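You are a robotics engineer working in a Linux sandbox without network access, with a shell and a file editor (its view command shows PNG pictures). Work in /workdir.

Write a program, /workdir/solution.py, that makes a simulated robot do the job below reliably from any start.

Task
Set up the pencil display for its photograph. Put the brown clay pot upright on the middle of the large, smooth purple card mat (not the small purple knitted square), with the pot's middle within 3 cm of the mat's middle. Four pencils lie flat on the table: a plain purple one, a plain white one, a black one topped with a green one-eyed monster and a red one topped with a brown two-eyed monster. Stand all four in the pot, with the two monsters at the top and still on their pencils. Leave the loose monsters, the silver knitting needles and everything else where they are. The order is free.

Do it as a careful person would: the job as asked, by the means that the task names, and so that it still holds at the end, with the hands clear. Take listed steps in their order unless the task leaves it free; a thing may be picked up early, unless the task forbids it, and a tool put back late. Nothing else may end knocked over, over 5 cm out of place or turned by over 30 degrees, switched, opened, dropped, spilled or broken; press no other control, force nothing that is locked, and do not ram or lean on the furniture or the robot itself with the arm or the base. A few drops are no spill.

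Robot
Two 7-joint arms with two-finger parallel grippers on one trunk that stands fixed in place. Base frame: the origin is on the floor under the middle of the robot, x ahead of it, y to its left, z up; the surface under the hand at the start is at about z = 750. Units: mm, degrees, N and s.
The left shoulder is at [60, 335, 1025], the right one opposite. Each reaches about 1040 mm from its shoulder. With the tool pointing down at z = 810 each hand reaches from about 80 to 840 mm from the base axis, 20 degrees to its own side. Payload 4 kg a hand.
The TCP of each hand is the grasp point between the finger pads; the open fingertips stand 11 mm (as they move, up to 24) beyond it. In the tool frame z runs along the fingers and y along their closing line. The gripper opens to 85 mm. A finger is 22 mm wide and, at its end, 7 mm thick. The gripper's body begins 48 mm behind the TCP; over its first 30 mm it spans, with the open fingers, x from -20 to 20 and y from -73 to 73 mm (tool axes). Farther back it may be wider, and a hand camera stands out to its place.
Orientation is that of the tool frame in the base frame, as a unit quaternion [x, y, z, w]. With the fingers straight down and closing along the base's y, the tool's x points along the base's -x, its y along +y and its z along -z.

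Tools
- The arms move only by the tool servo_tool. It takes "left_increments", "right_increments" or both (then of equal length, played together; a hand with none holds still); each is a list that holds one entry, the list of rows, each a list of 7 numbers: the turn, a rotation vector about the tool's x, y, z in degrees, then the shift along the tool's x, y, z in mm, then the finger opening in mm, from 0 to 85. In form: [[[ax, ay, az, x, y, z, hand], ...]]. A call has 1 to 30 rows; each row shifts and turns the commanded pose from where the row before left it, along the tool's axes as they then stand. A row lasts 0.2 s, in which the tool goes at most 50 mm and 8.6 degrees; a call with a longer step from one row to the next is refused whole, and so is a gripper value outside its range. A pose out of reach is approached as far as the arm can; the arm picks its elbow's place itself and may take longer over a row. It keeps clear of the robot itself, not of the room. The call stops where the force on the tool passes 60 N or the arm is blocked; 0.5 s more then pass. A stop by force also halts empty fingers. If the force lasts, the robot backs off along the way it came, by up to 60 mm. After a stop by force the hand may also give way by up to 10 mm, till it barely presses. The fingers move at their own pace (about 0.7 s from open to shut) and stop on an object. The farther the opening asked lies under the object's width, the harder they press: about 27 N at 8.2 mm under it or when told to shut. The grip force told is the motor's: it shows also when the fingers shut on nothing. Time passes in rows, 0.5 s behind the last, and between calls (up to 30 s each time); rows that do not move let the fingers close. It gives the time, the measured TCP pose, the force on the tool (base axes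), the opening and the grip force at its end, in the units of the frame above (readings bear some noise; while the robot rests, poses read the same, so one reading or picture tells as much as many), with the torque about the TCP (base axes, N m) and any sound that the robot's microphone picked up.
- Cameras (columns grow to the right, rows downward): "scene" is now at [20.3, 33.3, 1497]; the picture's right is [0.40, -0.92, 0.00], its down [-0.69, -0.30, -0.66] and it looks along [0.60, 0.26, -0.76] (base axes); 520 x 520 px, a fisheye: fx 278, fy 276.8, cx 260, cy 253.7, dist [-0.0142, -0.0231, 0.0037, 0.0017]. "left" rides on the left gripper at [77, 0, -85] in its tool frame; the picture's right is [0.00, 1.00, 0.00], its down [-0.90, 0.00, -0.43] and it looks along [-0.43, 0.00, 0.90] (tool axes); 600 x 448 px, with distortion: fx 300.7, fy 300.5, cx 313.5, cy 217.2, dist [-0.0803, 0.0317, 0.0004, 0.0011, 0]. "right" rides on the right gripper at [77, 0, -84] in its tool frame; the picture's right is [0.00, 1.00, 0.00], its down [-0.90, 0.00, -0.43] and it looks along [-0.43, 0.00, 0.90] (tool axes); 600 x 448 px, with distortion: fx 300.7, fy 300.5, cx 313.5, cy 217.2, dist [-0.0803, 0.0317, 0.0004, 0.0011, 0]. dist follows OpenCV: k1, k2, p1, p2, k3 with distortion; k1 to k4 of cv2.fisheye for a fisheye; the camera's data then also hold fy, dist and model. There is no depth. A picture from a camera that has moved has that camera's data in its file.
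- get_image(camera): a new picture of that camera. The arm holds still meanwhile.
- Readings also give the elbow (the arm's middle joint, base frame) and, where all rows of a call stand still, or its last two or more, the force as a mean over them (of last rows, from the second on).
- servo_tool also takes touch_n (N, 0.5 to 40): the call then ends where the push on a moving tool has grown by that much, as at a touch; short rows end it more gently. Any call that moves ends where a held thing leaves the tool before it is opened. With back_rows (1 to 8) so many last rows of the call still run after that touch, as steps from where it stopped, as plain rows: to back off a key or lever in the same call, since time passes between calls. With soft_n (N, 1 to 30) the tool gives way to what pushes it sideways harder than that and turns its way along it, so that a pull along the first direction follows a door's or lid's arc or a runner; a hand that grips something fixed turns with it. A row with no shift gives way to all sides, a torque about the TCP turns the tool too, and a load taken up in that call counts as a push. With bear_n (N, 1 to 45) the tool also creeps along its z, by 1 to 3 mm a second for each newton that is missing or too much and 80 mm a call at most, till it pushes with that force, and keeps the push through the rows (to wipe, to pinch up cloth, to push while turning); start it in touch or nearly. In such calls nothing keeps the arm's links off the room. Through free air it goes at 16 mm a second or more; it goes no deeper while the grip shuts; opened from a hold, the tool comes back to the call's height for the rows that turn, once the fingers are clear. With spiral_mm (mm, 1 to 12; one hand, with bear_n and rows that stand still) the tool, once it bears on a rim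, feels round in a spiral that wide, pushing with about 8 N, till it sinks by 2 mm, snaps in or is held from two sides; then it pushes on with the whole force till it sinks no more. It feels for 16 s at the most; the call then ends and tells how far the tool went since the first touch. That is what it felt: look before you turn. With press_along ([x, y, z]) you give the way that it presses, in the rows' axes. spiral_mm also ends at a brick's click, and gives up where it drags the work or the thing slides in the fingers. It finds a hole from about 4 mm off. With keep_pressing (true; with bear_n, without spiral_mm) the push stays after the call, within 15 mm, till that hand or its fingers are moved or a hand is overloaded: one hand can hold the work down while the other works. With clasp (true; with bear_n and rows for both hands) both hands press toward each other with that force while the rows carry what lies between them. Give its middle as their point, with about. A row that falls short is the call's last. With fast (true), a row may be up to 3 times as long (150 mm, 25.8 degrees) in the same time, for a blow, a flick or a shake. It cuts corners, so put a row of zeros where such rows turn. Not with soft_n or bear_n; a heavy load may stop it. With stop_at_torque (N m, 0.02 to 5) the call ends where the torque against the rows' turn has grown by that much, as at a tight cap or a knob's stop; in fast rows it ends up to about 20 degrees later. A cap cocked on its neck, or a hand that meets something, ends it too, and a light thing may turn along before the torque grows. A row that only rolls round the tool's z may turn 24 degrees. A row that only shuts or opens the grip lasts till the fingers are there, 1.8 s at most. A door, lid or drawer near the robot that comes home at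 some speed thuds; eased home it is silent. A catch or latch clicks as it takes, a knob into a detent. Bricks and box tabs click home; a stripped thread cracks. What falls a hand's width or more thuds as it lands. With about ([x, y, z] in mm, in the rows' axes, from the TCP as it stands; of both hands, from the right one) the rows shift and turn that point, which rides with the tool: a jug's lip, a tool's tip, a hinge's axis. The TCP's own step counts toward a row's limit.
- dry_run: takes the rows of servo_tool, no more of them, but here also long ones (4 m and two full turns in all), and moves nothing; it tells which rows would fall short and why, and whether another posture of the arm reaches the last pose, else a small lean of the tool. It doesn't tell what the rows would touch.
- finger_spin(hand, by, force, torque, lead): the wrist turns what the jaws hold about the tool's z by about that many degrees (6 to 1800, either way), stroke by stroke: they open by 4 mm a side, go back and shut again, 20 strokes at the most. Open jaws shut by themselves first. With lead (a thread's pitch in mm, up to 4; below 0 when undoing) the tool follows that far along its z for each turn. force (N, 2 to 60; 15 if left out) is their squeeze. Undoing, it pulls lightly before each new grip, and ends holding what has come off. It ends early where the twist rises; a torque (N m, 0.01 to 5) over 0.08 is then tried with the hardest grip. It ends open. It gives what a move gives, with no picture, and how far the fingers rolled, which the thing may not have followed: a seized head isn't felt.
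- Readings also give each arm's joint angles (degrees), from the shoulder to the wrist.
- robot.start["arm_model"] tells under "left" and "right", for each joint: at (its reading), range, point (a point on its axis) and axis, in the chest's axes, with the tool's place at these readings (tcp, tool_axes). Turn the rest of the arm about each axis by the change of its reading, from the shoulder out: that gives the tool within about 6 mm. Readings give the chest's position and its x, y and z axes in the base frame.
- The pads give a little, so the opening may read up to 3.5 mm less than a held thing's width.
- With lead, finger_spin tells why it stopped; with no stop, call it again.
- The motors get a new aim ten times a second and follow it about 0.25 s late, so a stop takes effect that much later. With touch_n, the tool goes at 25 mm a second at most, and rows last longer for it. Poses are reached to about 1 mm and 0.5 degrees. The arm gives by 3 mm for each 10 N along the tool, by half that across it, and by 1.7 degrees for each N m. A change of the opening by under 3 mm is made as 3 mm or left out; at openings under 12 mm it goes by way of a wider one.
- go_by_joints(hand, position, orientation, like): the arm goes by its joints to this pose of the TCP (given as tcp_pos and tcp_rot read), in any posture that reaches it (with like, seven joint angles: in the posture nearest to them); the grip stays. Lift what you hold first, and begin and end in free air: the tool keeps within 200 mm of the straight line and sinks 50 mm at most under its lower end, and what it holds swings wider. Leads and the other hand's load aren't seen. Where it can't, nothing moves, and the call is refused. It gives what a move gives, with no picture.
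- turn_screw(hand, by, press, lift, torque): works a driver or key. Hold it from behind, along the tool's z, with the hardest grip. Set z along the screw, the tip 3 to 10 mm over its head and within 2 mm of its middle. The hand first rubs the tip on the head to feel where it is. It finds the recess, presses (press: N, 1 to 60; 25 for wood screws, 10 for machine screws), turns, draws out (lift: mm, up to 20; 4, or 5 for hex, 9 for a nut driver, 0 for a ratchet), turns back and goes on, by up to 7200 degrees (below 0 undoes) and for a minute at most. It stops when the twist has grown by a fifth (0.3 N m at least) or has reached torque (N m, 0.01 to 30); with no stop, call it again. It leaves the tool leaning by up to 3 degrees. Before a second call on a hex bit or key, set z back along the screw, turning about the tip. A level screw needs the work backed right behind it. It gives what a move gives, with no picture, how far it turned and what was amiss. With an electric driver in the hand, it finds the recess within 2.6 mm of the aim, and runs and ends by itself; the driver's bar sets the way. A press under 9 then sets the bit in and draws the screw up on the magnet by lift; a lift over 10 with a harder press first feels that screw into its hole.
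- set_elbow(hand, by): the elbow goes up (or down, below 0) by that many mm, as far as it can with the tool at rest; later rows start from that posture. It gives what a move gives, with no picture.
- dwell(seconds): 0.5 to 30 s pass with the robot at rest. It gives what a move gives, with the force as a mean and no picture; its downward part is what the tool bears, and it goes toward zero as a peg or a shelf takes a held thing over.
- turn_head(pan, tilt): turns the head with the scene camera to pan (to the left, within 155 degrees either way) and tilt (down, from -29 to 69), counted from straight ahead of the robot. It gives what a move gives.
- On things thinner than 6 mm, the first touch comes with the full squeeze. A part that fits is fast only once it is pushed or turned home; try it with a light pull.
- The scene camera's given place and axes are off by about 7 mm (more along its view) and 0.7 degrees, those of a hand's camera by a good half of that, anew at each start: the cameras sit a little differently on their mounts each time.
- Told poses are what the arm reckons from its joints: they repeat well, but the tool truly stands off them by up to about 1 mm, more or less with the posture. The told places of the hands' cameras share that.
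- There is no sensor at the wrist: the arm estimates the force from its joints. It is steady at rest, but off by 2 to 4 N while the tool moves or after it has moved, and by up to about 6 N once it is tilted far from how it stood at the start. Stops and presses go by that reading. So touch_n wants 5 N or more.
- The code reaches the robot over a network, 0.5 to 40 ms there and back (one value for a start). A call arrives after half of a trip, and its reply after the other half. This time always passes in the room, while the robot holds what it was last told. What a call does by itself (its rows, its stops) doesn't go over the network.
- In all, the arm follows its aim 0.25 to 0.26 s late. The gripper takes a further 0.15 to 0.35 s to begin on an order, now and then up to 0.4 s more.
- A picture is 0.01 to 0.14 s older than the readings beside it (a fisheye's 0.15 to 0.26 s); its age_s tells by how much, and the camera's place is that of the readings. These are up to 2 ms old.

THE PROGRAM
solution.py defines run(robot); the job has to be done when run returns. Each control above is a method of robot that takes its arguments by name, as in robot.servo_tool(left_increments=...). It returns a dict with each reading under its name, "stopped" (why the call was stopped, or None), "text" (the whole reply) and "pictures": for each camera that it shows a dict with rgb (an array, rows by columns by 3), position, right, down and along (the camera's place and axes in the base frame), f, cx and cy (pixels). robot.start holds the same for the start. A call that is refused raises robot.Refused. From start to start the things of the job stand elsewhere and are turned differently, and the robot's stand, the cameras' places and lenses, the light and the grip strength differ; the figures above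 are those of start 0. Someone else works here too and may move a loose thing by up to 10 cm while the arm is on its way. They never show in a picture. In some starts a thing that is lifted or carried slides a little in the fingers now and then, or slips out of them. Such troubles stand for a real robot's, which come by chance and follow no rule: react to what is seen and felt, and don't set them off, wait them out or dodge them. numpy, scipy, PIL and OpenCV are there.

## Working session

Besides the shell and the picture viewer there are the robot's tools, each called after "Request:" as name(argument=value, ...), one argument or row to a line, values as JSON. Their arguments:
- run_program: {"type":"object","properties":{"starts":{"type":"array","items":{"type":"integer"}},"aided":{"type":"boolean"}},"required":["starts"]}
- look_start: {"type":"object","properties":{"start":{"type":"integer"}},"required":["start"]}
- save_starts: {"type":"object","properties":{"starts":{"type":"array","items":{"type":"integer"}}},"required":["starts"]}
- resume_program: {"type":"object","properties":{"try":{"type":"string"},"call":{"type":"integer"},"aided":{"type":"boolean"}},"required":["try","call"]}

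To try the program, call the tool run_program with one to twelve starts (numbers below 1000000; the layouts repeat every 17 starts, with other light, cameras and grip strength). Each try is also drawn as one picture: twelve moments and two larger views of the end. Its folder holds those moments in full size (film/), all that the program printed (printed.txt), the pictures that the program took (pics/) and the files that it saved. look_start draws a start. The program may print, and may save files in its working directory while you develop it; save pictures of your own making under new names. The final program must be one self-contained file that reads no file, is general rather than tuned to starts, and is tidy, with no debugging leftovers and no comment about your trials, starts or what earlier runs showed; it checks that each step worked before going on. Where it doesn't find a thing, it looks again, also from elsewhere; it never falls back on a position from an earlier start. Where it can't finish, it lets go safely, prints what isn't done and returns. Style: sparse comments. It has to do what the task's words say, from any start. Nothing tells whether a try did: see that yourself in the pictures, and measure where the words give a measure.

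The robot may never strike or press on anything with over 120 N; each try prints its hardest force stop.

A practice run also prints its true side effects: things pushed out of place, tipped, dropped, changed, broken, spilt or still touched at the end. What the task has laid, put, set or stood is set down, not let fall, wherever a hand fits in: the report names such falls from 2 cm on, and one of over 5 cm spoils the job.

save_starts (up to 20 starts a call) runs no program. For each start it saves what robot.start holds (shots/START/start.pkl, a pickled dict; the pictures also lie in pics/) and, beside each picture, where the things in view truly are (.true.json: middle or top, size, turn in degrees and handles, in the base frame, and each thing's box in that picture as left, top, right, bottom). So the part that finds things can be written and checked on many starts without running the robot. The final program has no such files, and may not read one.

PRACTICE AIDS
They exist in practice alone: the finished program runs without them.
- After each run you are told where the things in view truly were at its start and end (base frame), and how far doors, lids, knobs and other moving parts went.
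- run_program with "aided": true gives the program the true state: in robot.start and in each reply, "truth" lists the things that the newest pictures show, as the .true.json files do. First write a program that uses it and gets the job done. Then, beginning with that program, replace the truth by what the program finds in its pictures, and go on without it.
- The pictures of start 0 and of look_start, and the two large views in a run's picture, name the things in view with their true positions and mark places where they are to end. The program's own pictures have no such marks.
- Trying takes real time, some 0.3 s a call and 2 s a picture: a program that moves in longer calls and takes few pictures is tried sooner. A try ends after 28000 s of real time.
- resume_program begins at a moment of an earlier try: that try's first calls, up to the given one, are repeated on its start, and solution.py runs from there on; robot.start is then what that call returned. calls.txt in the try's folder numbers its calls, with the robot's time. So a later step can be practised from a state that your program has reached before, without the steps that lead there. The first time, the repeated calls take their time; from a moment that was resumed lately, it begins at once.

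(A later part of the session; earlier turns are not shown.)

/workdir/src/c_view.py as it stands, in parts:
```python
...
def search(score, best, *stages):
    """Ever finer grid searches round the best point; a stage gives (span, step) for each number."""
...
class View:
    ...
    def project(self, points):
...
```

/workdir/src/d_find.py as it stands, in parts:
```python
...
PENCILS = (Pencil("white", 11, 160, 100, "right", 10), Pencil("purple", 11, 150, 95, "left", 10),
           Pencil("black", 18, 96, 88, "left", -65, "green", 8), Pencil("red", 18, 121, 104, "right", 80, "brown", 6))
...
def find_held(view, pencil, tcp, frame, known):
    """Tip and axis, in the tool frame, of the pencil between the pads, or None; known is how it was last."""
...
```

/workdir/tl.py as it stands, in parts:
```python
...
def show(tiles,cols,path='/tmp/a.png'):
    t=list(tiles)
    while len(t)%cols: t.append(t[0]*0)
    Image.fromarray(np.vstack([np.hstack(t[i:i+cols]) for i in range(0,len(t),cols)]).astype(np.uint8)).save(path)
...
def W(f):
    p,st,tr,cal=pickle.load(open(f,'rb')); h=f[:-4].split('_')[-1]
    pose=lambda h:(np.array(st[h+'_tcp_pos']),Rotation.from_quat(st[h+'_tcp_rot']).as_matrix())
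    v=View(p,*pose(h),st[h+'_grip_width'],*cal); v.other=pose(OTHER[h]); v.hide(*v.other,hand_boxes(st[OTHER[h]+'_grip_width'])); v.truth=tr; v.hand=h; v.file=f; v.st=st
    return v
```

```bash
cd /workdir && cat src/e_plan.py
```

```text
@dataclass
class Grasp:
    hand: str
    position: np.ndarray
    frame: np.ndarray
    opening: float

    def backed(self, by):
        """The pose on the way in, so far before the grasp."""
        return self.position + by * unit(UP - self.frame[:, 2]), self.frame


def shortfall(room, wanted):
    return np.maximum(0, wanted - room)


def pencil_balls(pencil, tips, axes):
    """Centres and radii of balls that make up the pencil."""
    along = np.r_[np.arange(0, pencil.shaft + 1, 6.0), [pencil.shaft + MONSTER] * bool(pencil.monster)]
    return tips[..., None, :] + along[:, None] * axes[..., None, :], np.where(along > pencil.shaft + 1, MONSTER_RADIUS, 4.0)


def display_balls(pot, standing):
    """Balls that make up the pot, if given, and the pencils in it."""
    parts = [pencil_balls(pencil, *line) for pencil, line in standing.items()]
    if pot is not None:
        parts += [(pot + ring(28, height, 16), np.full(16, 5.0)) for height in (25, 45, 61)]
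    centres, radii = zip((np.zeros((1, 3)), np.zeros(1)), *parts)
    return np.vstack(centres), np.concatenate(radii)


def hand_room(positions, frames, opening, balls, wall):
    """For each pose, the hand's distance to the balls and to the backdrop."""
    corners = positions[:, None] + hand_corners(opening) @ frames.transpose(0, 2, 1)
    gaps = hand_gap(balls[0], positions[:, None], frames, opening) - balls[1]
    return np.minimum(gaps.min(1), wall - corners[..., 0].max(1))


def clutter(view, points):
    """Share of the points that the view does not show against bare table."""
    seen = view.sample("seen", points)
    return (seen * (1 - view.sample("bare", points)) + 0.15 * (1 - seen)).mean(-1)


def holding_frames(held_axis, axes, forwards):
    """Tool frames that give the held pencil these axes, with the fingers pointing about forwards."""
    normal = np.cross(held_axis, [0, 1, 0]) * np.sign(held_axis[0])
    normals = unit(forwards - axes * (forwards * axes).sum(-1, keepdims=True))
    return np.stack([axes, np.cross(normals, axes), normals], -1) @ np.array([held_axis, np.cross(normal, held_axis), normal])


def cheapest(costs, limit, build):
    """The cheapest choice under the limit for which build gives a plan."""
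    for i in np.argsort(costs)[:120]:
        plan = costs[i] < limit and build(i)
        if plan:
            log('   plan cost %.1f' % costs[i], 'best %.1f' % costs.min()) #DBG
            return plan
    return None


def plan_pot_grasp(rig, view, pot, goal, standing):
    """A grasp round the pot's belly, from the side, that also serves at the goal."""
    choices = grid([1, -1], [20, 0, 40, -20, 60], [40, 52, 64])
    side, heading, lean = choices.T
    frames = np.array([tool_frame(-s * h, slope) for s, h, slope in choices])
    positions = pot + 33 * UP - 4 * frames[:, :, 2]
    fingers = grid([-12, 12], [-62, -52, -42, 42, 52, 62], [-25, -8, 12])
    room = np.min([hand_room(positions + by * unit(UP - frames[:, :, 2]), frames, OPEN,
                             display_balls(None, standing), rig.wall) for by in (0, 30, 70)], 0)
    costs = np.abs(heading - 20) / 20 + (lean - 40) / 8 - side * (pot[1] + goal[1]) / 200 + shortfall(room, 10) \
        + 20 * clutter(view, positions[:, None] + fingers @ frames.transpose(0, 2, 1))

    def build(i):
        grasp = Grasp(HANDS[int(side[i] < 0)], positions[i], frames[i], OPEN)
        poses = [grasp.backed(150), grasp.backed(0), (grasp.position + goal - pot + 30 * UP, grasp.frame)]
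        return rig.arms[grasp.hand].postures(poses) and grasp

    return cheapest(costs, 25, build)


def plan_pencil_grasp(rig, view, pencil, line, balls, retry):
    """A fingertip grasp on a lying pencil, from straight above where that can be reached."""
    tip, axis = line
    shifts = [0, -5, -12, -25] if pencil.monster else [0, -10, 10, -20, 22, -35, 35]
    choices = grid([1, -1], shifts, [30, 18], [0, 180], [0, 15, -15, 30, -30, 45, -45], [0, 12, -12])
    choices = choices[(choices[:, 5] == 0) | (choices[:, 2] < 20)]
    side, shift, opening, flip, pitch, roll = choices.T
    frames = Rotation.from_euler("ZYX", np.c_[azimuth(axis) + flip, pitch + 180, roll], degrees=True).as_matrix() @ turn("z", 180)
    spots = tip + (pencil.grip + shift)[:, None] * axis
    spots[:, 2] = TABLE + 3.8
    pinch = np.c_[7 * np.clip(-4 * frames[:, 2, 0], -1, 1), np.zeros(len(choices)), np.full(len(choices), 20.2)]
    positions = spots - (frames @ pinch[..., None])[..., 0]

    own = pencil_balls(pencil, tip, axis)
    room = np.min([hand_room(positions + by * unit(UP - frames[:, :, 2]), frames, 30, balls, rig.wall) for by in (0, 40, 90)], 0)
    if pencil.monster:
        room = np.minimum(room, 10 + hand_room(positions, frames, 30, (own[0][-1:], own[1][-1:]), 1e4))
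    corners = positions[:, None] + hand_corners(30) @ frames.transpose(0, 2, 1)
    behind = hand_corners(30)[:, 2] < -40
    prints = grid([-12, -4] + [4, 12] * (not pencil.monster), [-1.0, -0.75, -0.5, 0.5, 0.75, 1.0], [0])
    prints = spots[:, None] + (prints * np.c_[np.ones(len(choices)), opening / 2 + 10, opening][:, None]) \
        @ turn("z", azimuth(axis)).T - 3 * UP
    costs = 3.0 * (side != SIDE[pencil.hand]) + np.abs(shift + 10 * (retry % 3) * (pencil.grip > 90)) / 8 + 1.5 * (opening < 30) + 4.0 * (flip > 0) \
        + np.abs(pitch) / 6 + np.abs(roll) / 1.5 + shortfall(room, 8) + 25 * clutter(view, prints) \
        + shortfall(corners[:, behind, 2].min(1) - TABLE, 20)
    reach = np.linalg.norm(positions - 300 * frames[:, :, 2] - np.c_[np.full(len(side), 60), 335 * side, np.full(len(side), 1025)], axis=1)

    def build(i):
        grasp = Grasp(HANDS[int(side[i] < 0)], positions[i], frames[i], opening[i])
        return rig.arms[grasp.hand].postures([grasp.backed(125), grasp.backed(0)]) and grasp

    return cheapest(costs + 100 * (reach > 760), 40, build)


@dataclass
class Insertion:
    """The tool frame, the tip's way from before the pot down to its floor, and the hand's shifts after it."""
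    frame: np.ndarray
    way: np.ndarray
    aside: np.ndarray
    back: np.ndarray

    def pose(self, held, stage):
        return self.way[stage] - self.frame @ held[0], self.frame


def plan_insertion(rig, hand, pencil, held, pot, standing, retry):
    """The pencil goes in leaning nearly as it will rest, if possible away from the fingers.

    All pencils pass the pot's axis on the same side, so that none comes to lie across another.
    """
    choices = grid(np.r_[-50:51:10, 70:291:20], [5, 8], np.arange(-10, 71, 10), [27, 23], [1, 4, 8, 13])
    swing, offset, heading, lean, lift = choices.T
    toward, forwards = bearing(pencil.azimuth + swing), bearing(-SIDE[hand] * heading)
    axes = unit(UP + np.tan(np.radians(lean))[:, None] * toward)
    frames = holding_frames(held[1], axes, forwards)
    corner = pot + POT_FLOOR * UP - 15 * toward + offset[:, None] * np.cross(UP, toward)
    over, floor = corner + 23 * toward + 80 * UP, corner + lift[:, None] * UP
    ways = np.stack([over - 115 * forwards + 25 * UP, over + 20 * UP, over, corner + 55 * axes, floor], 1)
    sideways = (toward * frames[:, :, 1]).sum(1)
    asides = 10 * sideways[:, None] * frames[:, :, 1]
    backs = unit(np.maximum(-frames[:, :, 2], [-1, -1, 0.1]))

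    costs = np.abs(wrap(swing)) / 20 + (offset - 5) / 5 + np.abs(heading - 20) / 30 + (27 - lean) / 4 + (lift - 1) * 0.6
    costs = costs + 4 * bool(pencil.monster) * (1 - (toward * forwards).sum(1)) + 2 * retry * (costs < 0.8)
    centres, radii = display_balls(None, standing)
    crowding = np.zeros((3, len(choices)))
    carried = [(ways[:, 0] + ways[:, 1]) / 2, ways[:, 1], ways[:, 3], floor]
    for tips, opening in [(tips, 8) for tips in carried] + [(floor + by, RELEASE) for by in (0, asides, asides + 30 * backs)]:
        positions = tips - frames @ held[0]
        corners = positions[:, None] + hand_corners(opening) @ frames.transpose(0, 2, 1)
        floors = TABLE + np.interp(np.linalg.norm((corners - pot)[..., :2], axis=-1), [100, 200], [10, 45])
        room = np.min([hand_room(positions, frames, opening, display_balls(pot, {}), rig.wall),
                       hand_room(positions, frames, opening, (centres, radii - 3), rig.wall),
                       (corners[..., 2] - floors).min(1)], 0)
        crowding[0] = np.maximum(crowding[0], shortfall(room, 8) / 2 + shortfall(room, 4))
    for tips in carried:
        mine, sizes = pencil_balls(pencil, tips, axes)
        for spots, size in zip(mine.swapaxes(0, 1), sizes):
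            gaps = cdist(spots, centres) - size - radii
            bulky = (size + radii > 10) | (spots[:, 2:] > pot[2] + POT_HEIGHT + 25)
            crowding[1] = np.maximum(crowding[1], shortfall(gaps.min(1), 1) / 5)
            crowding[2] = np.maximum(crowding[2], shortfall(np.where(bulky, gaps, 99).min(1), 6) / 3)
        costs = costs + shortfall(rig.wall - (mine[..., 0] + sizes).max(1), 5) / 4

    def build(i):
        plan = Insertion(frames[i], ways[i], asides[i], backs[i])
        log('   insertion', choices[i], crowding[:, i]) #DBG
        return rig.arms[hand].postures([plan.pose(held, stage) for stage in (0, 2, 4)]) and plan

    return cheapest(costs + crowding.sum(0) + 99 * (crowding.sum(0) > 5.5 + retry), 10.5 + 2 * retry, build)


def plan_lay_down(rig, views, hand, pencil, held):
    """A pose that lays the held pencil on a bare part of the table, within easy reach."""
    choices = grid(np.arange(380, 621, 20), np.arange(-200, 201, 20), np.arange(0, 360, 30))
    spots, axes = np.c_[choices[:, :2], np.full(len(choices), TABLE)], bearing(choices[:, 2])
    patch = grid(np.arange(-130, 101, 12), [-45, -30, -15, 0, 15, 30, 45])
    points = spots[:, None] + patch[:, [0]] * axes[:, None] + patch[:, [1]] * np.cross(UP, axes)[:, None]
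    free = np.max([view.sample("bare", points) * view.sample("seen", points) for view in views], 0).mean(1)
    costs = 200 * (1 - free) + np.linalg.norm(spots[:, :2] - [500, 60 * SIDE[hand]], axis=1) / 100 \
        + shortfall(points[..., 0].min(1), NEAR_EDGE + 60)
    slope = np.degrees(np.arctan(held[1][2] / held[1][0])) + np.sign(held[1][0]) * pencil.rise
    level = np.radians(np.clip(slope, -45, 45))
    frames = holding_frames(np.sign(held[1][0]) * np.array([np.cos(level), 0, np.sin(level)]), axes, -UP)

    def build(i):
        grasp = Grasp(hand, spots[i] + 28 * UP, frames[i], 30)
        return rig.arms[hand].postures([(grasp.position + 130 * UP, frames[i]), grasp.backed(0)]) and grasp

    return cheapest(costs, 1e3, build)
```

```bash
cd /workdir && cat src/f_job.py; cat src/z_dbg.py
```

```text
OVERVIEWS = ((400, 0), (620, 0), (850, 0), (420, 220), (420, -220), (650, 220), (650, -220), (850, 150), (850, -150))


class Job:
    def __init__(self, robot):
        self.rig = Rig(robot)
        self.gauge, self.mount, self.aim = {hand: [] for hand in HANDS}, {}, dict.fromkeys(HANDS, np.zeros(3))
        for hand in HANDS:
            self.calibrate(hand, robot.start["pictures"][hand])
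        self.overviews, self.table_views, self.decoys = {}, [], []
        self.mat = self.pot = self.pot_view = self.held = None
        self.standing, self.released = {}, {}
        self.tries = dict.fromkeys(PENCILS, 0)
        self.inspected = self.just_placed = False

    def calibrate(self, hand, picture):
        self.gauge[hand].append(View(picture, *self.rig.pose(hand), OPEN))
        self.mount[hand] = mount_error(self.gauge[hand]), colour_cast(self.gauge[hand])

    def look(self, hand):
        rig = self.rig
        picture = rig.call("get_image", camera=hand)["pictures"][hand]
        if len(self.gauge[hand]) < 3 and rig.width(hand) > OPEN - 1:
            self.calibrate(hand, picture)
        view = View(picture, *rig.pose(hand), rig.width(hand), *self.mount[hand], self.aim[hand])
        view.hide(*rig.pose(OTHER[hand]), hand_boxes(rig.width(OTHER[hand])))
        return view

    def overview(self, spot, hand):
        """A picture from high above this spot of the table."""
        hand = hand if spot[1] == 0 else HANDS[spot[1] < 0]
        eye = np.array([min(spot[0], 620), spot[1] + 40 * SIDE[hand] * (spot[1] == 0), TABLE + 390])
        frame = tool_frame(0, 12 + np.degrees(np.arctan2(spot[0] - eye[0], 390)))
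        self.rig.travel(hand, (eye - frame @ CAMERA, frame))
        self.overviews[spot] = self.look(hand)
        return self.overviews[spot]

    def survey(self, name, find, hand):
        """What find sees in the stored overviews or else in new ones, with the view that showed it."""
        for spot in OVERVIEWS:
            try:
                view = self.overviews.get(spot) or self.overview(spot, hand)
            except Trouble:
                continue
            found = find(view)
            if found is not None:
                return found, view
        self.overviews.clear()
        self.decoys.clear()
        raise Trouble(f"the {name} is nowhere to be seen")

    def take_post(self, hand, side=48):
        """Brings the camera low beside the mat, where it sees the pot against the backdrop."""
        frame = tool_frame(-SIDE[hand] * (side + 8), 60, camera_up=False)
        eye = at_height(self.mat, TABLE + 175) - 360 * bearing(-SIDE[hand] * side)
        self.rig.travel(hand, (eye - frame @ CAMERA, frame))

    def watch(self, hand, side=48):
        self.take_post(hand, side)
        return self.look(hand)

    def locate_mat(self):
        self.rig.park("left")
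        self.table_views = [self.overview(spot, "right") for spot in OVERVIEWS[:3]]
        self.mat, _ = self.survey("mat", find_mat, "right")
        self.rig.wall, self.rig.middle = self.mat[0] + MAT_SIZE[0] / 2 + 15, self.mat[1]

    def locate_pot(self):
        self.pot, self.pot_view = self.survey("pot", lambda view: find_pot(view, view.eye + [100, 0, 0], 420), "right")

    def lose_pot(self):
        self.pot, self.inspected, self.just_placed = None, False, False
        self.overviews.clear()

    def pot_is_placed(self):
        return self.pot is not None and np.linalg.norm(self.pot - self.mat) < (23 if self.released else 12)

    def see_pot(self, hand, span):
        """Where this hand's camera shows the pot; if pencils hide it, where it was."""
        self.pot_view = self.look(hand)
        pot = find_pot(self.pot_view, self.pot, span)
        return self.pot if pot is None and self.standing else pot

    def reach_pot(self):
        """Brings the open fingers round the pot, looking at every stage."""
        rig = self.rig
        for _ in range(6):
            grasp = plan_pot_grasp(rig, self.pot_view, self.pot, self.mat, self.standing)
            if not grasp:
                break
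            rig.grip(grasp.hand, OPEN)
            rig.travel(grasp.hand, grasp.backed(150), grasp.backed(0), (grasp.position + self.mat - self.pot, grasp.frame))
            for by in (150, 75, 35, 0):
                stopped = by < 150 and rig.glide(grasp.hand, *grasp.backed(by), pace=12, touch_n=10)
                pot = self.see_pot(grasp.hand, 140)
                if stopped or pot is None or np.linalg.norm(pot - self.pot) > (12 if by == 150 else 5):
                    break
                grasp.position, self.pot = grasp.position + pot - self.pot, pot
            else:
                return grasp
            rig.glide(grasp.hand, *grasp.backed(150))
            self.pot = self.see_pot(grasp.hand, 200)
            if self.pot is None:
                break
        self.lose_pot()
        raise Trouble("the pot is not where it can be grasped")

    def place_pot(self):
        rig = self.rig
        grasp = self.reach_pot()
        hand, hang = grasp.hand, self.pot - grasp.position
        self.inspected, rig.tall = False, None
        try:
            rig.grip(hand, 0)
            target = self.pot + 25 * UP
            for _ in range(30):
                if abs(rig.width(hand) - POT_WIDTH) > 8:
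                    raise Trouble("the pot is not in the fingers")
                if rig.glide(hand, target - hang, grasp.frame, pace=12):
                    raise Trouble("carrying the pot was stopped")
                here = rig.pose(hand)[0] + hang
                foot = fit_pot(self.look(hand), here, 30)
                log('   carry', foot, foot is not None and foot - here, rig.width(hand)) #DBG
                if foot is not None and np.linalg.norm(foot - here) > 8:
                    hang, here = hang + foot - here, foot
                left = np.linalg.norm((self.mat - here)[:2])
                if left < 3:
                    break
                target = at_height(here + (self.mat - here) * min(1, 70 / left) * (here[2] > TABLE + 16), TABLE + 25)
        finally:
            if abs(rig.width(hand) - POT_WIDTH) < 8:
                rig.lower(hand, TABLE - 10 - hang[2])
            rig.grip(hand, OPEN)
            grasp.position = rig.pose(hand)[0]
            rig.glide(hand, *grasp.backed(60), pace=12)
            rig.glide(hand, *grasp.backed(150))
            self.pot = at_height(grasp.position + hang, TABLE)
            self.pot, self.just_placed = self.see_pot(hand, 160), not self.standing
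            if self.pot is None:
                self.lose_pot()

    def sight_pot(self):
        """Looks at the pot from both sides; gives the views and (hand, view, foot) where it shows."""
        views = [self.look(hand) for hand in HANDS]
        feet = [find_pot(view, self.pot, 140) for view in views]
        return views, [(hand, view, foot) for hand, view, foot in zip(HANDS, views, feet) if foot is not None]

    def inspect(self):
        """Finds the pot, the mat and the pencils that stand in the pot, from both sides."""
        rig = self.rig
        rig.tall = self.pot[:2]
        for hand in sorted(HANDS, key=lambda h: -rig.pose(h)[0][0]):
            rig.grip(hand, OPEN)
            self.take_post(hand)
        views, sightings = self.sight_pot()
        if not sightings:
            self.lose_pot()
            raise Trouble("the pot is not seen upright on the mat")
        pot = cross_bearings([sighting[1:] for sighting in sightings])
        log('   pot', pot - self.pot, [s[2] - self.pot for s in sightings]) #DBG
        if self.just_placed and np.linalg.norm(pot - self.pot) < 8:
            for hand, view, foot in sightings:
                self.aim[hand] = self.aim[hand] + aim_error(view, foot + 33 * UP, self.pot + 33 * UP)
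            log('   aim', np.degrees(list(self.aim.values()))) #DBG
            pot = self.pot
        self.pot, self.pot_view, self.just_placed = pot, views[0], False
        mats = [(view, mat) for view, mat in zip(views, map(find_mat, views)) if mat is not None]
        if len(mats) == 2 and np.linalg.norm(cross_bearings(mats) - self.mat) > 10:
            self.mat = cross_bearings(mats)
        self.standing = {}
        for side in (None, 15, 30):
            if side:
                views.append(self.watch(HANDS[side > 20], side))
            for pencil in self.released.keys() - self.standing.keys():
                line = find_standing(views, pencil, self.pot, self.released[pencil])
                log('   standing?', pencil.colour, find_standing.last) #DBG
                if line:
                    self.standing[pencil] = line
            if len(self.standing) == len(self.released):
                break
        if len(self.standing) < len(self.released):
            self.overviews.clear()
        self.released, self.inspected = {pencil: axis for pencil, (_, axis) in self.standing.items()}, True

    def reach_pencil(self, pencil):
        """Brings the open fingertips down to the table round a lying pencil, looking at every stage."""
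        rig = self.rig

        def find(view, middle=None, span=420):
            spots = table_grid(view.eye + [100, 0, 0] if middle is None else middle, span, 3)
            spots = spots[(spots[:, 0] > NEAR_EDGE) & (spots[:, 0] < rig.wall)]
            for decoy in self.decoys if middle is None else ():
                spots = spots[np.linalg.norm((spots - decoy)[:, :2], axis=1) > 80]
            return find_lying(view, pencil, spots)

        line, view = self.survey(f"{pencil.colour} pencil", find, pencil.hand)
        balls, planned = display_balls(self.pot, self.standing), None
        for _ in range(8):
            grasp = plan_pencil_grasp(rig, view, pencil, line, balls, self.tries[pencil] - 1)
            if not grasp:
                raise Trouble(f"the {pencil.colour} pencil cannot be grasped where it lies")
            hand = grasp.hand
            rig.grip(hand, grasp.opening)
            rig.travel(hand, grasp.backed(125), grasp.backed(0))
            if planned and planned.hand == hand and np.linalg.norm(planned.position - grasp.position) < 25 \
                    and angle_between(planned.frame, grasp.frame) < 10:
                line = self.descend(grasp, pencil, line)
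                if line:
                    self.decoys.clear()
                    return grasp, line
                rig.glide(hand, *grasp.backed(125))
            planned, view = grasp, self.look(hand)
            line = find(view, grasp.position, 220)
            if line is None:
                self.decoys.append(grasp.position)
                break
        self.overviews.clear()
        raise Trouble(f"the {pencil.colour} pencil is no longer where it was")

    def descend(self, grasp, pencil, line):
        """The pencil's line once the fingertips touch the table, or None if it is not between them."""
        rig, hand = self.rig, grasp.hand
        for by in (55, 16, 0):
            if by:
                stopped = rig.glide(hand, *grasp.backed(by), pace=15, touch_n=8)
            else:
                rig.glide(hand, grasp.position + 7 * UP, grasp.frame, pace=5, touch_n=8)
                rig.lower(hand, grasp.position[2] - 7)
                stopped = rig.pose(hand)[0][2] > grasp.position[2] + 3.5
                log('   touch', rig.pose(hand)[0] - grasp.position) #DBG
                rig.shift(hand, 0.7 * UP)
            spot = line[0] + pencil.grip * line[1]
            fit = fit_lying(self.look(hand), pencil, spot, azimuth(line[1]), pencil.grip, 0, least=0.28)
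            log('   descend', by, fit_lying.last[-1], fit and fit[1] + pencil.grip * fit[2] - spot) #DBG
            if stopped or not fit:
                return None
            aside = (fit[1] + pencil.grip * fit[2] - spot) @ grasp.frame[:, 1]
            if abs(aside) > 5 or abs(wrap(azimuth(fit[2]) - azimuth(line[1]))) > 5:
                return None
            grasp.position, line = grasp.position + aside * grasp.frame[:, 1] * (by > 0), fit[1:]
        return line

    def hold(self, hand, pencil, held):
        ends = np.array([0, pencil.shaft + 2 * MONSTER * bool(pencil.monster)])
        self.rig.load[hand] = held[0] + ends[:, None] * held[1]

    def let_go(self, hand, opening):
        self.rig.grip(hand, opening)
        self.rig.load[hand] = np.zeros((0, 3))

    def holds_pencil(self, hand):
        return self.rig.opening[hand] == 0 and 3.5 < self.rig.width(hand) < 10

    def move_pencil(self, pencil):
        """Picks the pencil up and stands it in the pot, or lays it down again if it sits badly in the fingers."""
        rig = self.rig
        grasp, (tip, axis) = self.reach_pencil(pencil)
        hand = grasp.hand
        rig.grip(hand, 0)
        position, frame = rig.pose(hand)
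        self.held = (tip - position) @ frame * [1, 0, 1], unit(axis @ frame * [1, 0, 1])
        log('   held', self.held, rig.width(hand)) #DBG
        try:
            if not self.holds_pencil(hand):
                self.let_go(hand, grasp.opening)
            self.hold(hand, pencil, self.held)
            rig.glide(hand, *grasp.backed(110 if pencil.monster else 145), pace=15)
            if not self.holds_pencil(hand):
                raise Trouble(f"the {pencil.colour} pencil is not in the fingers")
            self.stand(hand, pencil)
        finally:
            if self.holds_pencil(hand):
                self.lay_down(hand, pencil)
            self.let_go(hand, OPEN)
            if pencil not in self.released:
                self.overviews.clear()

    def see_held(self, hand, pencil):
        """Measures the held pencil with the other hand's camera; tells whether it or the pot has shifted."""
        if not self.holds_pencil(hand):
            raise Trouble(f"the {pencil.colour} pencil left the fingers")
        for side in (48, 28, 62):
            try:
                view = self.watch(OTHER[hand], side)
            except Trouble:
                continue
            pot = find_pot(view, self.pot, 140)
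            view.hide(self.pot, np.eye(3), POT_BOXES)
            held = find_held(view, pencil, *self.rig.pose(hand), self.held)
            log('   see_held', find_held.last) #DBG
            if held:
                break
        else:
            raise Trouble(f"the {pencil.colour} pencil is not seen in the fingers")
        before, self.held = self.held, held
        self.hold(hand, pencil, held)
        drift = np.zeros(3) if pot is None else pot - self.pot
        log('   drift', drift) #DBG
        if np.linalg.norm(drift) > 12:
            self.pot, self.inspected = pot, False
            self.standing = {other: (tip + drift, axis) for other, (tip, axis) in self.standing.items()}
            return True
        return held[1] @ before[1] < np.cos(np.radians(6)) or np.linalg.norm(held[0] - before[0]) > 16

    def stand(self, hand, pencil):
        rig, jams = self.rig, 0
        for _ in range(6):
            plan = plan_insertion(rig, hand, pencil, self.held, self.pot, self.standing, jams + (self.tries[pencil] > 2))
            if not plan:
                raise Trouble(f"the {pencil.colour} pencil sits badly in the fingers")
            rig.travel(hand, *[plan.pose(self.held, stage) for stage in (0, 2, 4)])
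            if self.see_held(hand, pencil):
                continue
            self.inspected = False
            try:
                for stage, pace, check in ((1, 20, True), (2, 10, False), (3, 8, True), (4, 5, False)):
                    goal = plan.pose(self.held, stage)
                    touched = rig.glide(hand, *goal, pace, touch_n=6) and self.holds_pencil(hand) \
                        and rig.glide(hand, *goal, 3, touch_n=5)
                    short = np.linalg.norm(rig.pose(hand)[0] - goal[0])
                    jams += short > 15
                    if short > 15 or check and self.see_held(hand, pencil):
                        break
                else:
                    if touched:
                        rig.shift(hand, 2 * UP)
                    self.let_go(hand, RELEASE)
                    rig.shift(hand, plan.aside, pace=5)
                    return
            finally:
                self.withdraw(hand, pencil, plan)
        raise Trouble(f"the {pencil.colour} pencil does not go into the pot")

    def withdraw(self, hand, pencil, plan):
        """Leaves the pot, drawing the pencil out first if it is still held."""
        rig = self.rig
        position, frame = rig.pose(hand)
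        if self.holds_pencil(hand):
            tip, axis = position + frame @ self.held[0], frame @ self.held[1]
            if axis[2] > 0.7 and tip[2] < TABLE + POT_HEIGHT:
                rig.shift(hand, axis * (TABLE + POT_HEIGHT + 6 - tip[2]) / axis[2], pace=8)
            rise = shortfall((rig.pose(hand)[0] + frame @ self.held[0])[2], TABLE + POT_HEIGHT + 40)
            rig.shift(hand, rise * UP, pace=12)
        if self.holds_pencil(hand):
            rig.shift(hand, plan.way[0] - plan.way[1], pace=15)
        else:
            self.released[pencil] = frame @ self.held[1]
            self.let_go(hand, RELEASE)
            rig.shift(hand, 40 * plan.back, pace=8)
            rig.shift(hand, 90 * plan.back + 20 * UP)

    def lay_down(self, hand, pencil):
        rig = self.rig
        place = plan_lay_down(rig, self.table_views, hand, pencil, self.held)
        if not place:
            raise Trouble("there is no place to lay the pencil")
        rig.travel(hand, (place.position + 130 * UP, place.frame), place.backed(0))
        rig.glide(hand, place.position + 50 * UP, pace=10, touch_n=6)
        rig.lower(hand, TABLE + 10)
        rig.shift(hand, 1.5 * UP)
        self.let_go(hand, place.opening)
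        rig.glide(hand, *place.backed(125), pace=15)

    def step(self):
        """Does the next thing that is needed; false once there is none."""
        if self.mat is None:
            self.locate_mat()
        elif self.pot is None:
            self.locate_pot()
        elif not self.inspected and (self.released or self.pot_is_placed()):
            self.inspect()
        elif not self.pot_is_placed():
            self.place_pot()
        else:
            waiting = [pencil for pencil in PENCILS if pencil not in self.standing and self.tries[pencil] < 6]
            if not waiting:
                return False
            self.tries[waiting[0]] += 1
            self.move_pencil(waiting[0])
        return True

    def finish(self):
        for hand in HANDS:
            self.rig.park(hand)
        undone = [f"the {pencil.colour} pencil is not in the pot" for pencil in PENCILS if pencil not in self.standing]
        if self.mat is None or not self.pot_is_placed():
            undone.insert(0, "the pot is not on the middle of the mat")
        print("Not done: " + "; ".join(undone) if undone else "The display is set up.")


def run(robot):
    job, troubles = Job(robot), 0
    try:
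        for _ in range(60):
            try:
                if troubles > 14 or not job.step():
                    break
            except (Trouble, robot.Refused) as trouble:
                troubles += 1
                print(f"Looking again: {trouble}")
                log('TROUBLE', trouble) #DBG
    finally:
        job.finish()


import pickle, time, traceback, resource
np.set_printoptions(precision=1, suppress=True, linewidth=200)
def log(*a):
    with open('log.txt', 'a') as f: print(*a, file=f)
SPEC={'white':('blunt pencil',160),'purple':('blunt pencil',150),'black':('pencil',135),'red':('pencil',157)}
def _find(tr,name,L=None):
    for t in tr:
        if t['name']==name and 'centre' in t and (L is None or t['size'][2]==L): return t
_N=[0]; _look=Job.look
def look(self,hand):
    v=_look(self,hand); _N[0]+=1
    st=[f.name for f in traceback.extract_stack() if f.name not in('watch','look','wrapped','<listcomp>')][-1]
    tr=self.rig.state.get('truth')
    pickle.dump((v.picture,{k:x for k,x in self.rig.state.items() if k not in('pictures','text','truth')},tr,(*self.mount[hand],self.aim[hand])),open(f'{_N[0]:03d}_{st}_{hand}.pkl','wb'))
    s=''
    if tr:
        for k,a in [('pot',('clay pot',))]+list(SPEC.items()):
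            t=_find(tr,*a)
            if t: s+=f" {k}{tuple(int(x) for x in t['centre'])}/{t['tilt']}".replace(', ',',')
    log(f'  look {_N[0]} {st} {hand} t{self.rig.state["time"]:.0f}',s)
    return v
Job.look=look
def _wrap(name):
    f=getattr(Job,name)
    def wrapped(self,*a):
        log('>',name,*[getattr(x,'colour',x) for x in a if isinstance(x,(str,Pencil))],'t%.0f'%self.rig.state['time'],'cpu%.0f'%time.process_time(),'rss%d'%(resource.getrusage(0).ru_maxrss/1024))
        r=f(self,*a)
        if name in('inspect','place_pot','locate_mat'): log('   = mat',self.mat,'pot',self.pot,[(p.colour,round(float(azimuth(l[1]))),round(float(np.degrees(np.arccos(l[1][2]))))) for p,l in self.standing.items()])
        return r
    setattr(Job,name,wrapped)
for _n in('locate_mat','locate_pot','place_pot','inspect','move_pencil','stand','withdraw','lay_down','finish'): _wrap(_n)

_see=Job.see_held
def see_held(self,hand,pencil):
    r=_see(self,hand,pencil); tr=self.rig.state.get('truth'); t=tr and _find(tr,*SPEC[pencil.colour])
    if t:
        p,f=self.rig.pose(hand)
        log('   helderr',pencil.colour,(np.array(t['centre'])-p)@f-self.held[0]-self.held[1]*SPEC[pencil.colour][1]/2,'tilt%.0f'%(t['tilt']-np.degrees(np.arccos((f@self.held[1])[2]))),'held',*self.held,r)
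    return r
Job.see_held=see_held
```

```bash
cd /workdir && ls runs | tail -12; grep -n "helderr" runs/020*/log.txt | awk '{print}' | python -c "
import sys,re
for l in sys.stdin:
    m=re.search(r'helderr (\w+) \[([^\]]*)\]',l)
    v=[float(x) for x in m.group(2).split()]
    if max(map(abs,v))>6: print(l.strip()[:220])
"; cat lk.py; cat t_h2.py; df -h /workdir | tail -1; python -m pyflakes --version; python -m pycodestyle --version
```

```text
019_start59
019_start60
020_start51
020_start52
020_start53
020_start54
020_start55
020_start56
020_start58
020_start61
020_start62
020_start65
runs/020_start55/log.txt:61:   helderr white [21.5  1.6  0.9] tilt-0 held [-119.4    0.    18.9] [1. 0. 0.] True
runs/020_start58/log.txt:193:   helderr red [10.9  0.2 -5.2] tilt-0 held [-113.    0.   27.] [ 1.   0.  -0.1] False
runs/020_start61/log.txt:65:   helderr white [15.8  0.8 -1.8] tilt-0 held [-116.4    0.    22. ] [1. 0. 0.] True
runs/020_start61/log.txt:197:   helderr red [14.   1.2 -1.7] tilt-1 held [-118.1    0.    23.6] [ 1.   0.  -0.1] True
# lk.py RUN COLS n1 n2 ... : montage of looks -> /tmp/a.png   (n+mask adds a mask tile)
from tl import *
run=sys.argv[1]; tiles=[]
for a in sys.argv[3:]:
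    r=run
    if ':' in a: r,a=a.split(':')
    n,*ms=a.split('+'); f=glob.glob(f'runs/{r}/{int(n):03d}_*.pkl')[0]; v=W(f)
    im=v.picture['rgb'].copy(); cv2.putText(im,f[5:],(5,15),0,0.5,(255,0,0),1); tiles.append(im)
    for m in ms: tiles.append(np.repeat(np.clip(v.masks()[m]*170,0,255)[...,None],3,2))
show(tiles,int(sys.argv[2]))
from tl import *
res=[]
for run in sys.argv[1:]:
  for f in sorted(glob.glob(f'runs/{run}*/*see_held*')):
    v=W(f)
    for P in PENCILS:
        name,L,_=SPEC[P.colour]
        t=find(v.truth,name,L)
        if not t: continue
        c=(np.array(t['centre'])-v.other[0])@v.other[1]
        if abs(c[1])<4 and np.linalg.norm(c)<70 and t['centre'][2]>800:
            g=find_held(v,P,*v.other,(np.array([-P.grip,0,20.]),np.array([1.,0,0])))
            e=c-g[0]-L/2*g[1] if g else np.full(3,np.nan)
            tilt=t['tilt']-np.degrees(np.arccos((v.other[1]@g[1])[2])) if g else np.nan
            res.append((P.colour,f[5:],find_held.last,e,tilt))
pickle.dump(res,open('/tmp/h.pkl','wb'))
for P in PENCILS:
    r=[x for x in res if x[0]==P.colour]; E=np.array([[*x[3],x[4],*x[2][1:]] for x in r])
    print(P.colour,len(r),'nan',np.isnan(E[:,0]).sum()); print(np.nanpercentile(E*[1,1,1,1,100,100,100],[0,10,50,90,100],axis=0))
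    for x in r:
        if not np.abs(x[3]).max()<5 or x[2][2]<0.5: print('  ',*x[1:])
/dev/vda        252G  7.6G   74G  10% /
python3.13: No module named pyflakes
python3.13: No module named pycodestyle
```

```bash
cd /workdir && sed -n 50,72p runs/020_start55/log.txt | cut -c1-200; sed -n 58,70p runs/020_start61/log.txt | cut -c1-200; sed -n 186,200p runs/020_start61/log.txt | cut -c1-200; sed -n 184,196p runs/020_start58/log.txt | cut -c1-200; cat tl.py
```

```text
   touch [ 0.5 -0.3 -0.8]
  look 19 descend right t85  pot(882,0,784)/0 white(490,-140,754)/90 purple(570,115,754)/90 black(463,36,761)/82 red(359,-25,759)/84
   descend 0 (0.67, 0.92, 1.0) [0.5 0.  0. ]
   held (array([-99.4,   0. ,  20.4]), array([ 1.,  0., -0.])) 8.1
> stand right white t89 cpu3 rss243
   insertion [ 0  5 20 27  1] [0. 0. 0.]
   plan cost 0.0 best 0.0
   t96 right travel [806. -33. 958.] 3 [ -2.  54. -41.  88. -37. -27.  56.] dq5 far103
  look 20 see_held left t96  pot(882,0,784)/0 white(815,-29,932)/27 purple(570,115,754)/90 black(463,36,761)/82 red(359,-25,759)/84
   see_held (array([-0.5, -0.5, 20. ]), 0.48, 0.91, 0.82)
   drift [-1.  1.  0.]
   helderr white [21.5  1.6  0.9] tilt-0 held [-119.4    0.    18.9] [1. 0. 0.] True
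   insertion [ 0  5 20 27  1] [0. 0. 0.]
   plan cost 0.0 best 0.0
  look 21 see_held left t98  pot(882,0,784)/0 white(824,-28,951)/26 purple(570,115,754)/90 black(463,36,761)/82 red(359,-25,759)/84
   see_held (array([  0.,  -1., -19.]), 0.42, 0.8, 0.82)
   drift [-1.   0.5  0. ]
   helderr white [2.3 1.3 1. ] tilt-1 held [-100.4    0.    18.1] [1. 0. 0.] True
   insertion [ 0  5 20 27  1] [0. 0. 0.]
   plan cost 0.0 best 0.0
  look 22 see_held left t99  pot(882,0,784)/0 white(817,-28,933)/26 purple(570,115,754)/90 black(463,36,761)/82 red(359,-25,759)/84
   see_held (array([0., 1., 0.]), 0.45, 0.84, 0.82)
   drift [-1.  1.  0.]
  look 20 see_held left t98  pot(838,-1,784)/0 white(774,-28,930)/27 purple(520,115,754)/90 black(413,36,761)/82 red(309,-25,759)/84
   see_held (array([0., 2., 0.]), 0.48, 0.84, 0.82)
   drift [ 0.5 -1.   0. ]
   helderr white [-0.8  1.1 -1.8] tilt0 held [-100.4   -0.    22.5] [ 1.  0. -0.] False
  look 21 see_held left t104  pot(838,-1,784)/0 white(881,11,927)/27 purple(520,115,754)/90 black(413,36,761)/82 red(309,-25,759)/84
   see_held (array([-0.5,  1. , 16. ]), 0.49, 0.88, 0.8)
   drift [ 0.5 -1.   0. ]
   helderr white [15.8  0.8 -1.8] tilt-0 held [-116.4    0.    22. ] [1. 0. 0.] True
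> withdraw right white t104 cpu5 rss251
   insertion [ 0  5 20 27  1] [0. 0. 0.]
   plan cost 0.0 best 0.0
  look 22 see_held left t109  pot(838,-1,784)/0 white(780,-28,945)/26 purple(520,115,754)/90 black(413,36,761)/82 red(309,-25,759)/84
   see_held (array([  0.5,   0.5, -12. ]), 0.43, 0.82, 0.82)
  look 49 see_held left t278  pot(835,2,784)/0 white(855,18,822)/36 purple(850,23,823)/39 black(847,-13,813)/33 red(740,-14,928)/27
   see_held (array([0.5, 0.5, 0. ]), 0.8, 0.95, 0.73)
   drift [0.5 0.  0. ]
   helderr red [-2.2  1.   0. ] tilt0 held [-102.     0.    23.9] [ 1.   0.  -0.1] False
  look 50 see_held left t283  pot(835,2,784)/0 white(855,18,822)/36 purple(850,23,823)/39 black(847,-13,813)/33 red(838,44,924)/27
   see_held (array([ 0.5, -0.5,  0. ]), 0.73, 0.93, 0.73)
   drift [0.5 0.  0. ]
   helderr red [-2.   0.9  0.1] tilt1 held [-101.9    0.    24.3] [ 1.   0.  -0.1] False
  look 51 see_held left t286  pot(835,2,784)/0 white(855,18,822)/36 purple(850,23,823)/39 black(847,-13,813)/33 red(838,45,874)/27
   see_held (array([-2. ,  1.5, 16. ]), 0.71, 1.0, 0.59)
   drift [ 0.5 -0.5  0. ]
   helderr red [14.   1.2 -1.7] tilt-1 held [-118.1    0.    23.6] [ 1.   0.  -0.1] True
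> withdraw right red t286 cpu13 rss268
   insertion [ 0  5 30 27  1] [0.  1.2 0. ]
   plan cost 3.0 best 3.0
   drift [-2.   1.5  0. ]
   helderr red [-0.9  0.1 -2.5] tilt0 held [-102.1    0.    25.8] [ 1.   0.  -0.1] False
  look 51 see_held left t286  pot(841,1,784)/0 white(859,18,823)/34 purple(851,22,822)/29 black(856,-10,813)/33 red(844,40,928)/23
   see_held (array([-1.,  2., -0.]), 0.8, 0.99, 0.77)
   drift [-2.   1.5  0. ]
   helderr red [ 0.  -0.4 -3.2] tilt-0 held [-102.1    0.    26. ] [ 1.   0.  -0.1] False
  look 52 see_held left t289  pot(841,1,784)/0 white(859,18,823)/34 purple(851,22,822)/29 black(856,-10,813)/33 red(844,38,879)/23
   see_held (array([ 0.,  0., 11.]), 0.73, 1.0, 0.59)
   drift [-2.   1.5  0. ]
   helderr red [10.9  0.2 -5.2] tilt-0 held [-113.    0.   27.] [ 1.   0.  -0.1] False
> withdraw right red t294 cpu13 rss269
> inspect t299 cpu13 rss269
   t307 right travel [ 661. -176.  949.] 3 [-25.  42. -25. 103. -80.  37. -47.] dq0 far228
import pickle,glob,sys,time,json,numpy as np,cv2
from PIL import Image
np.set_printoptions(precision=1,suppress=True,linewidth=200)
def log(*a): print(*a)
exec(''.join(open(f).read() for f in sorted(glob.glob('/workdir/src/[a-w]_*.py'))))
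def V(f):
    p,st,tr=pickle.load(open(f,'rb')); h=f[:-4].split('_')[-1]
    v=View(p,np.array(st[h+'_tcp_pos']),Rotation.from_quat(st[h+'_tcp_rot']).as_matrix(),st[h+'_grip_width']); v.truth=tr; v.hand=h; v.file=f; v.st=st
    return v
def find(tr,name,L=None):
    for t in tr:
        if t['name']==name and 'centre' in t and (L is None or t['size'][2]==L): return t
def show(tiles,cols,path='/tmp/a.png'):
    t=list(tiles)
    while len(t)%cols: t.append(t[0]*0)
    Image.fromarray(np.vstack([np.hstack(t[i:i+cols]) for i in range(0,len(t),cols)]).astype(np.uint8)).save(path)
CAL=pickle.load(open('/workdir/cal.pkl','rb')); TINT={}
def VC(f):
    p,st,tr=pickle.load(open(f,'rb')); h=f[:-4].split('_')[-1]; run='/'.join(f.split('/')[:2]); s=int(run.split('start')[1])
    if (s,h) not in TINT: TINT[s,h]=colour_cast([View(pickle.load(open(f'shots/{s}/start.pkl','rb'))['pictures'][h],np.zeros(3),np.eye(3),85)])
    v=View(p,np.array(st[h+'_tcp_pos']),Rotation.from_quat(st[h+'_tcp_rot']).as_matrix(),st[h+'_grip_width'],CAL[run,h],TINT[s,h]); v.truth=tr; v.hand=h; v.file=f; v.st=st
    return v
SPEC={'white':('blunt pencil',160,None),'purple':('blunt pencil',150,None),'black':('pencil',135,'one-eyed monster topper'),'red':('pencil',157,'two-eyed monster topper')}
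def W(f):
    p,st,tr,cal=pickle.load(open(f,'rb')); h=f[:-4].split('_')[-1]
    pose=lambda h:(np.array(st[h+'_tcp_pos']),Rotation.from_quat(st[h+'_tcp_rot']).as_matrix())
    v=View(p,*pose(h),st[h+'_grip_width'],*cal); v.other=pose(OTHER[h]); v.hide(*v.other,hand_boxes(st[OTHER[h]+'_grip_width'])); v.truth=tr; v.hand=h; v.file=f; v.st=st
    return v
```

```bash
cd /workdir && cat > /tmp/fs.py <<'E'
import os; os.chdir('/workdir'); import sys; sys.path.insert(0,'.')
from tl import *
tiles=[]
for run,n,pi in(('020_start55',20,0),('020_start61',21,0),('020_start61',51,3),('020_start58',52,3)):
    f=glob.glob(f'runs/{run}/{n:03d}_*.pkl')[0]; v=W(f); P=PENCILS[pi]
    tcp,fr=v.other
    known=(np.array([-P.grip+1.,0,20.+4*(pi==3)]),np.array([1.,0,0]))
    c=v.project(tcp+fr@np.array([-10,0,20.])).astype(int)
    x0,y0=max(c[0]-75,0),max(c[1]-110,0)
    im=v.picture['rgb'].copy()
    s=4
    crop=cv2.resize(im[y0:y0+220,x0:x0+150],None,fx=s,fy=s,interpolation=cv2.INTER_CUBIC)
    g=find_held(v,P,tcp,fr,known)
    for a in (0,P.cone,P.shaft):
        p=(v.project(tcp+fr@(g[0]+a*g[1]))-[x0,y0]+0.5)*s; cv2.circle(crop,tuple(int(x) for x in p),4,(0,0,255),1)
    t=np.zeros((220*s,150*s,3),np.uint8); t[:crop.shape[0],:crop.shape[1]]=crop
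    tiles.append(cv2.resize(t,None,fx=0.7,fy=0.7))
    print(find_held.last)
show(tiles,4)
E
python /tmp/fs.py
```

```text
(array([-0.5, -0.5,  0. ]), 0.5, 0.87, 0.82)
(array([-0.5,  2.5, 11. ]), 0.5, 0.88, 0.82)
(array([ 5., -8.,  0.]), 0.78, 0.99, 0.68)
(array([ 6., -6.,  0.]), 0.8, 0.99, 0.73)
```

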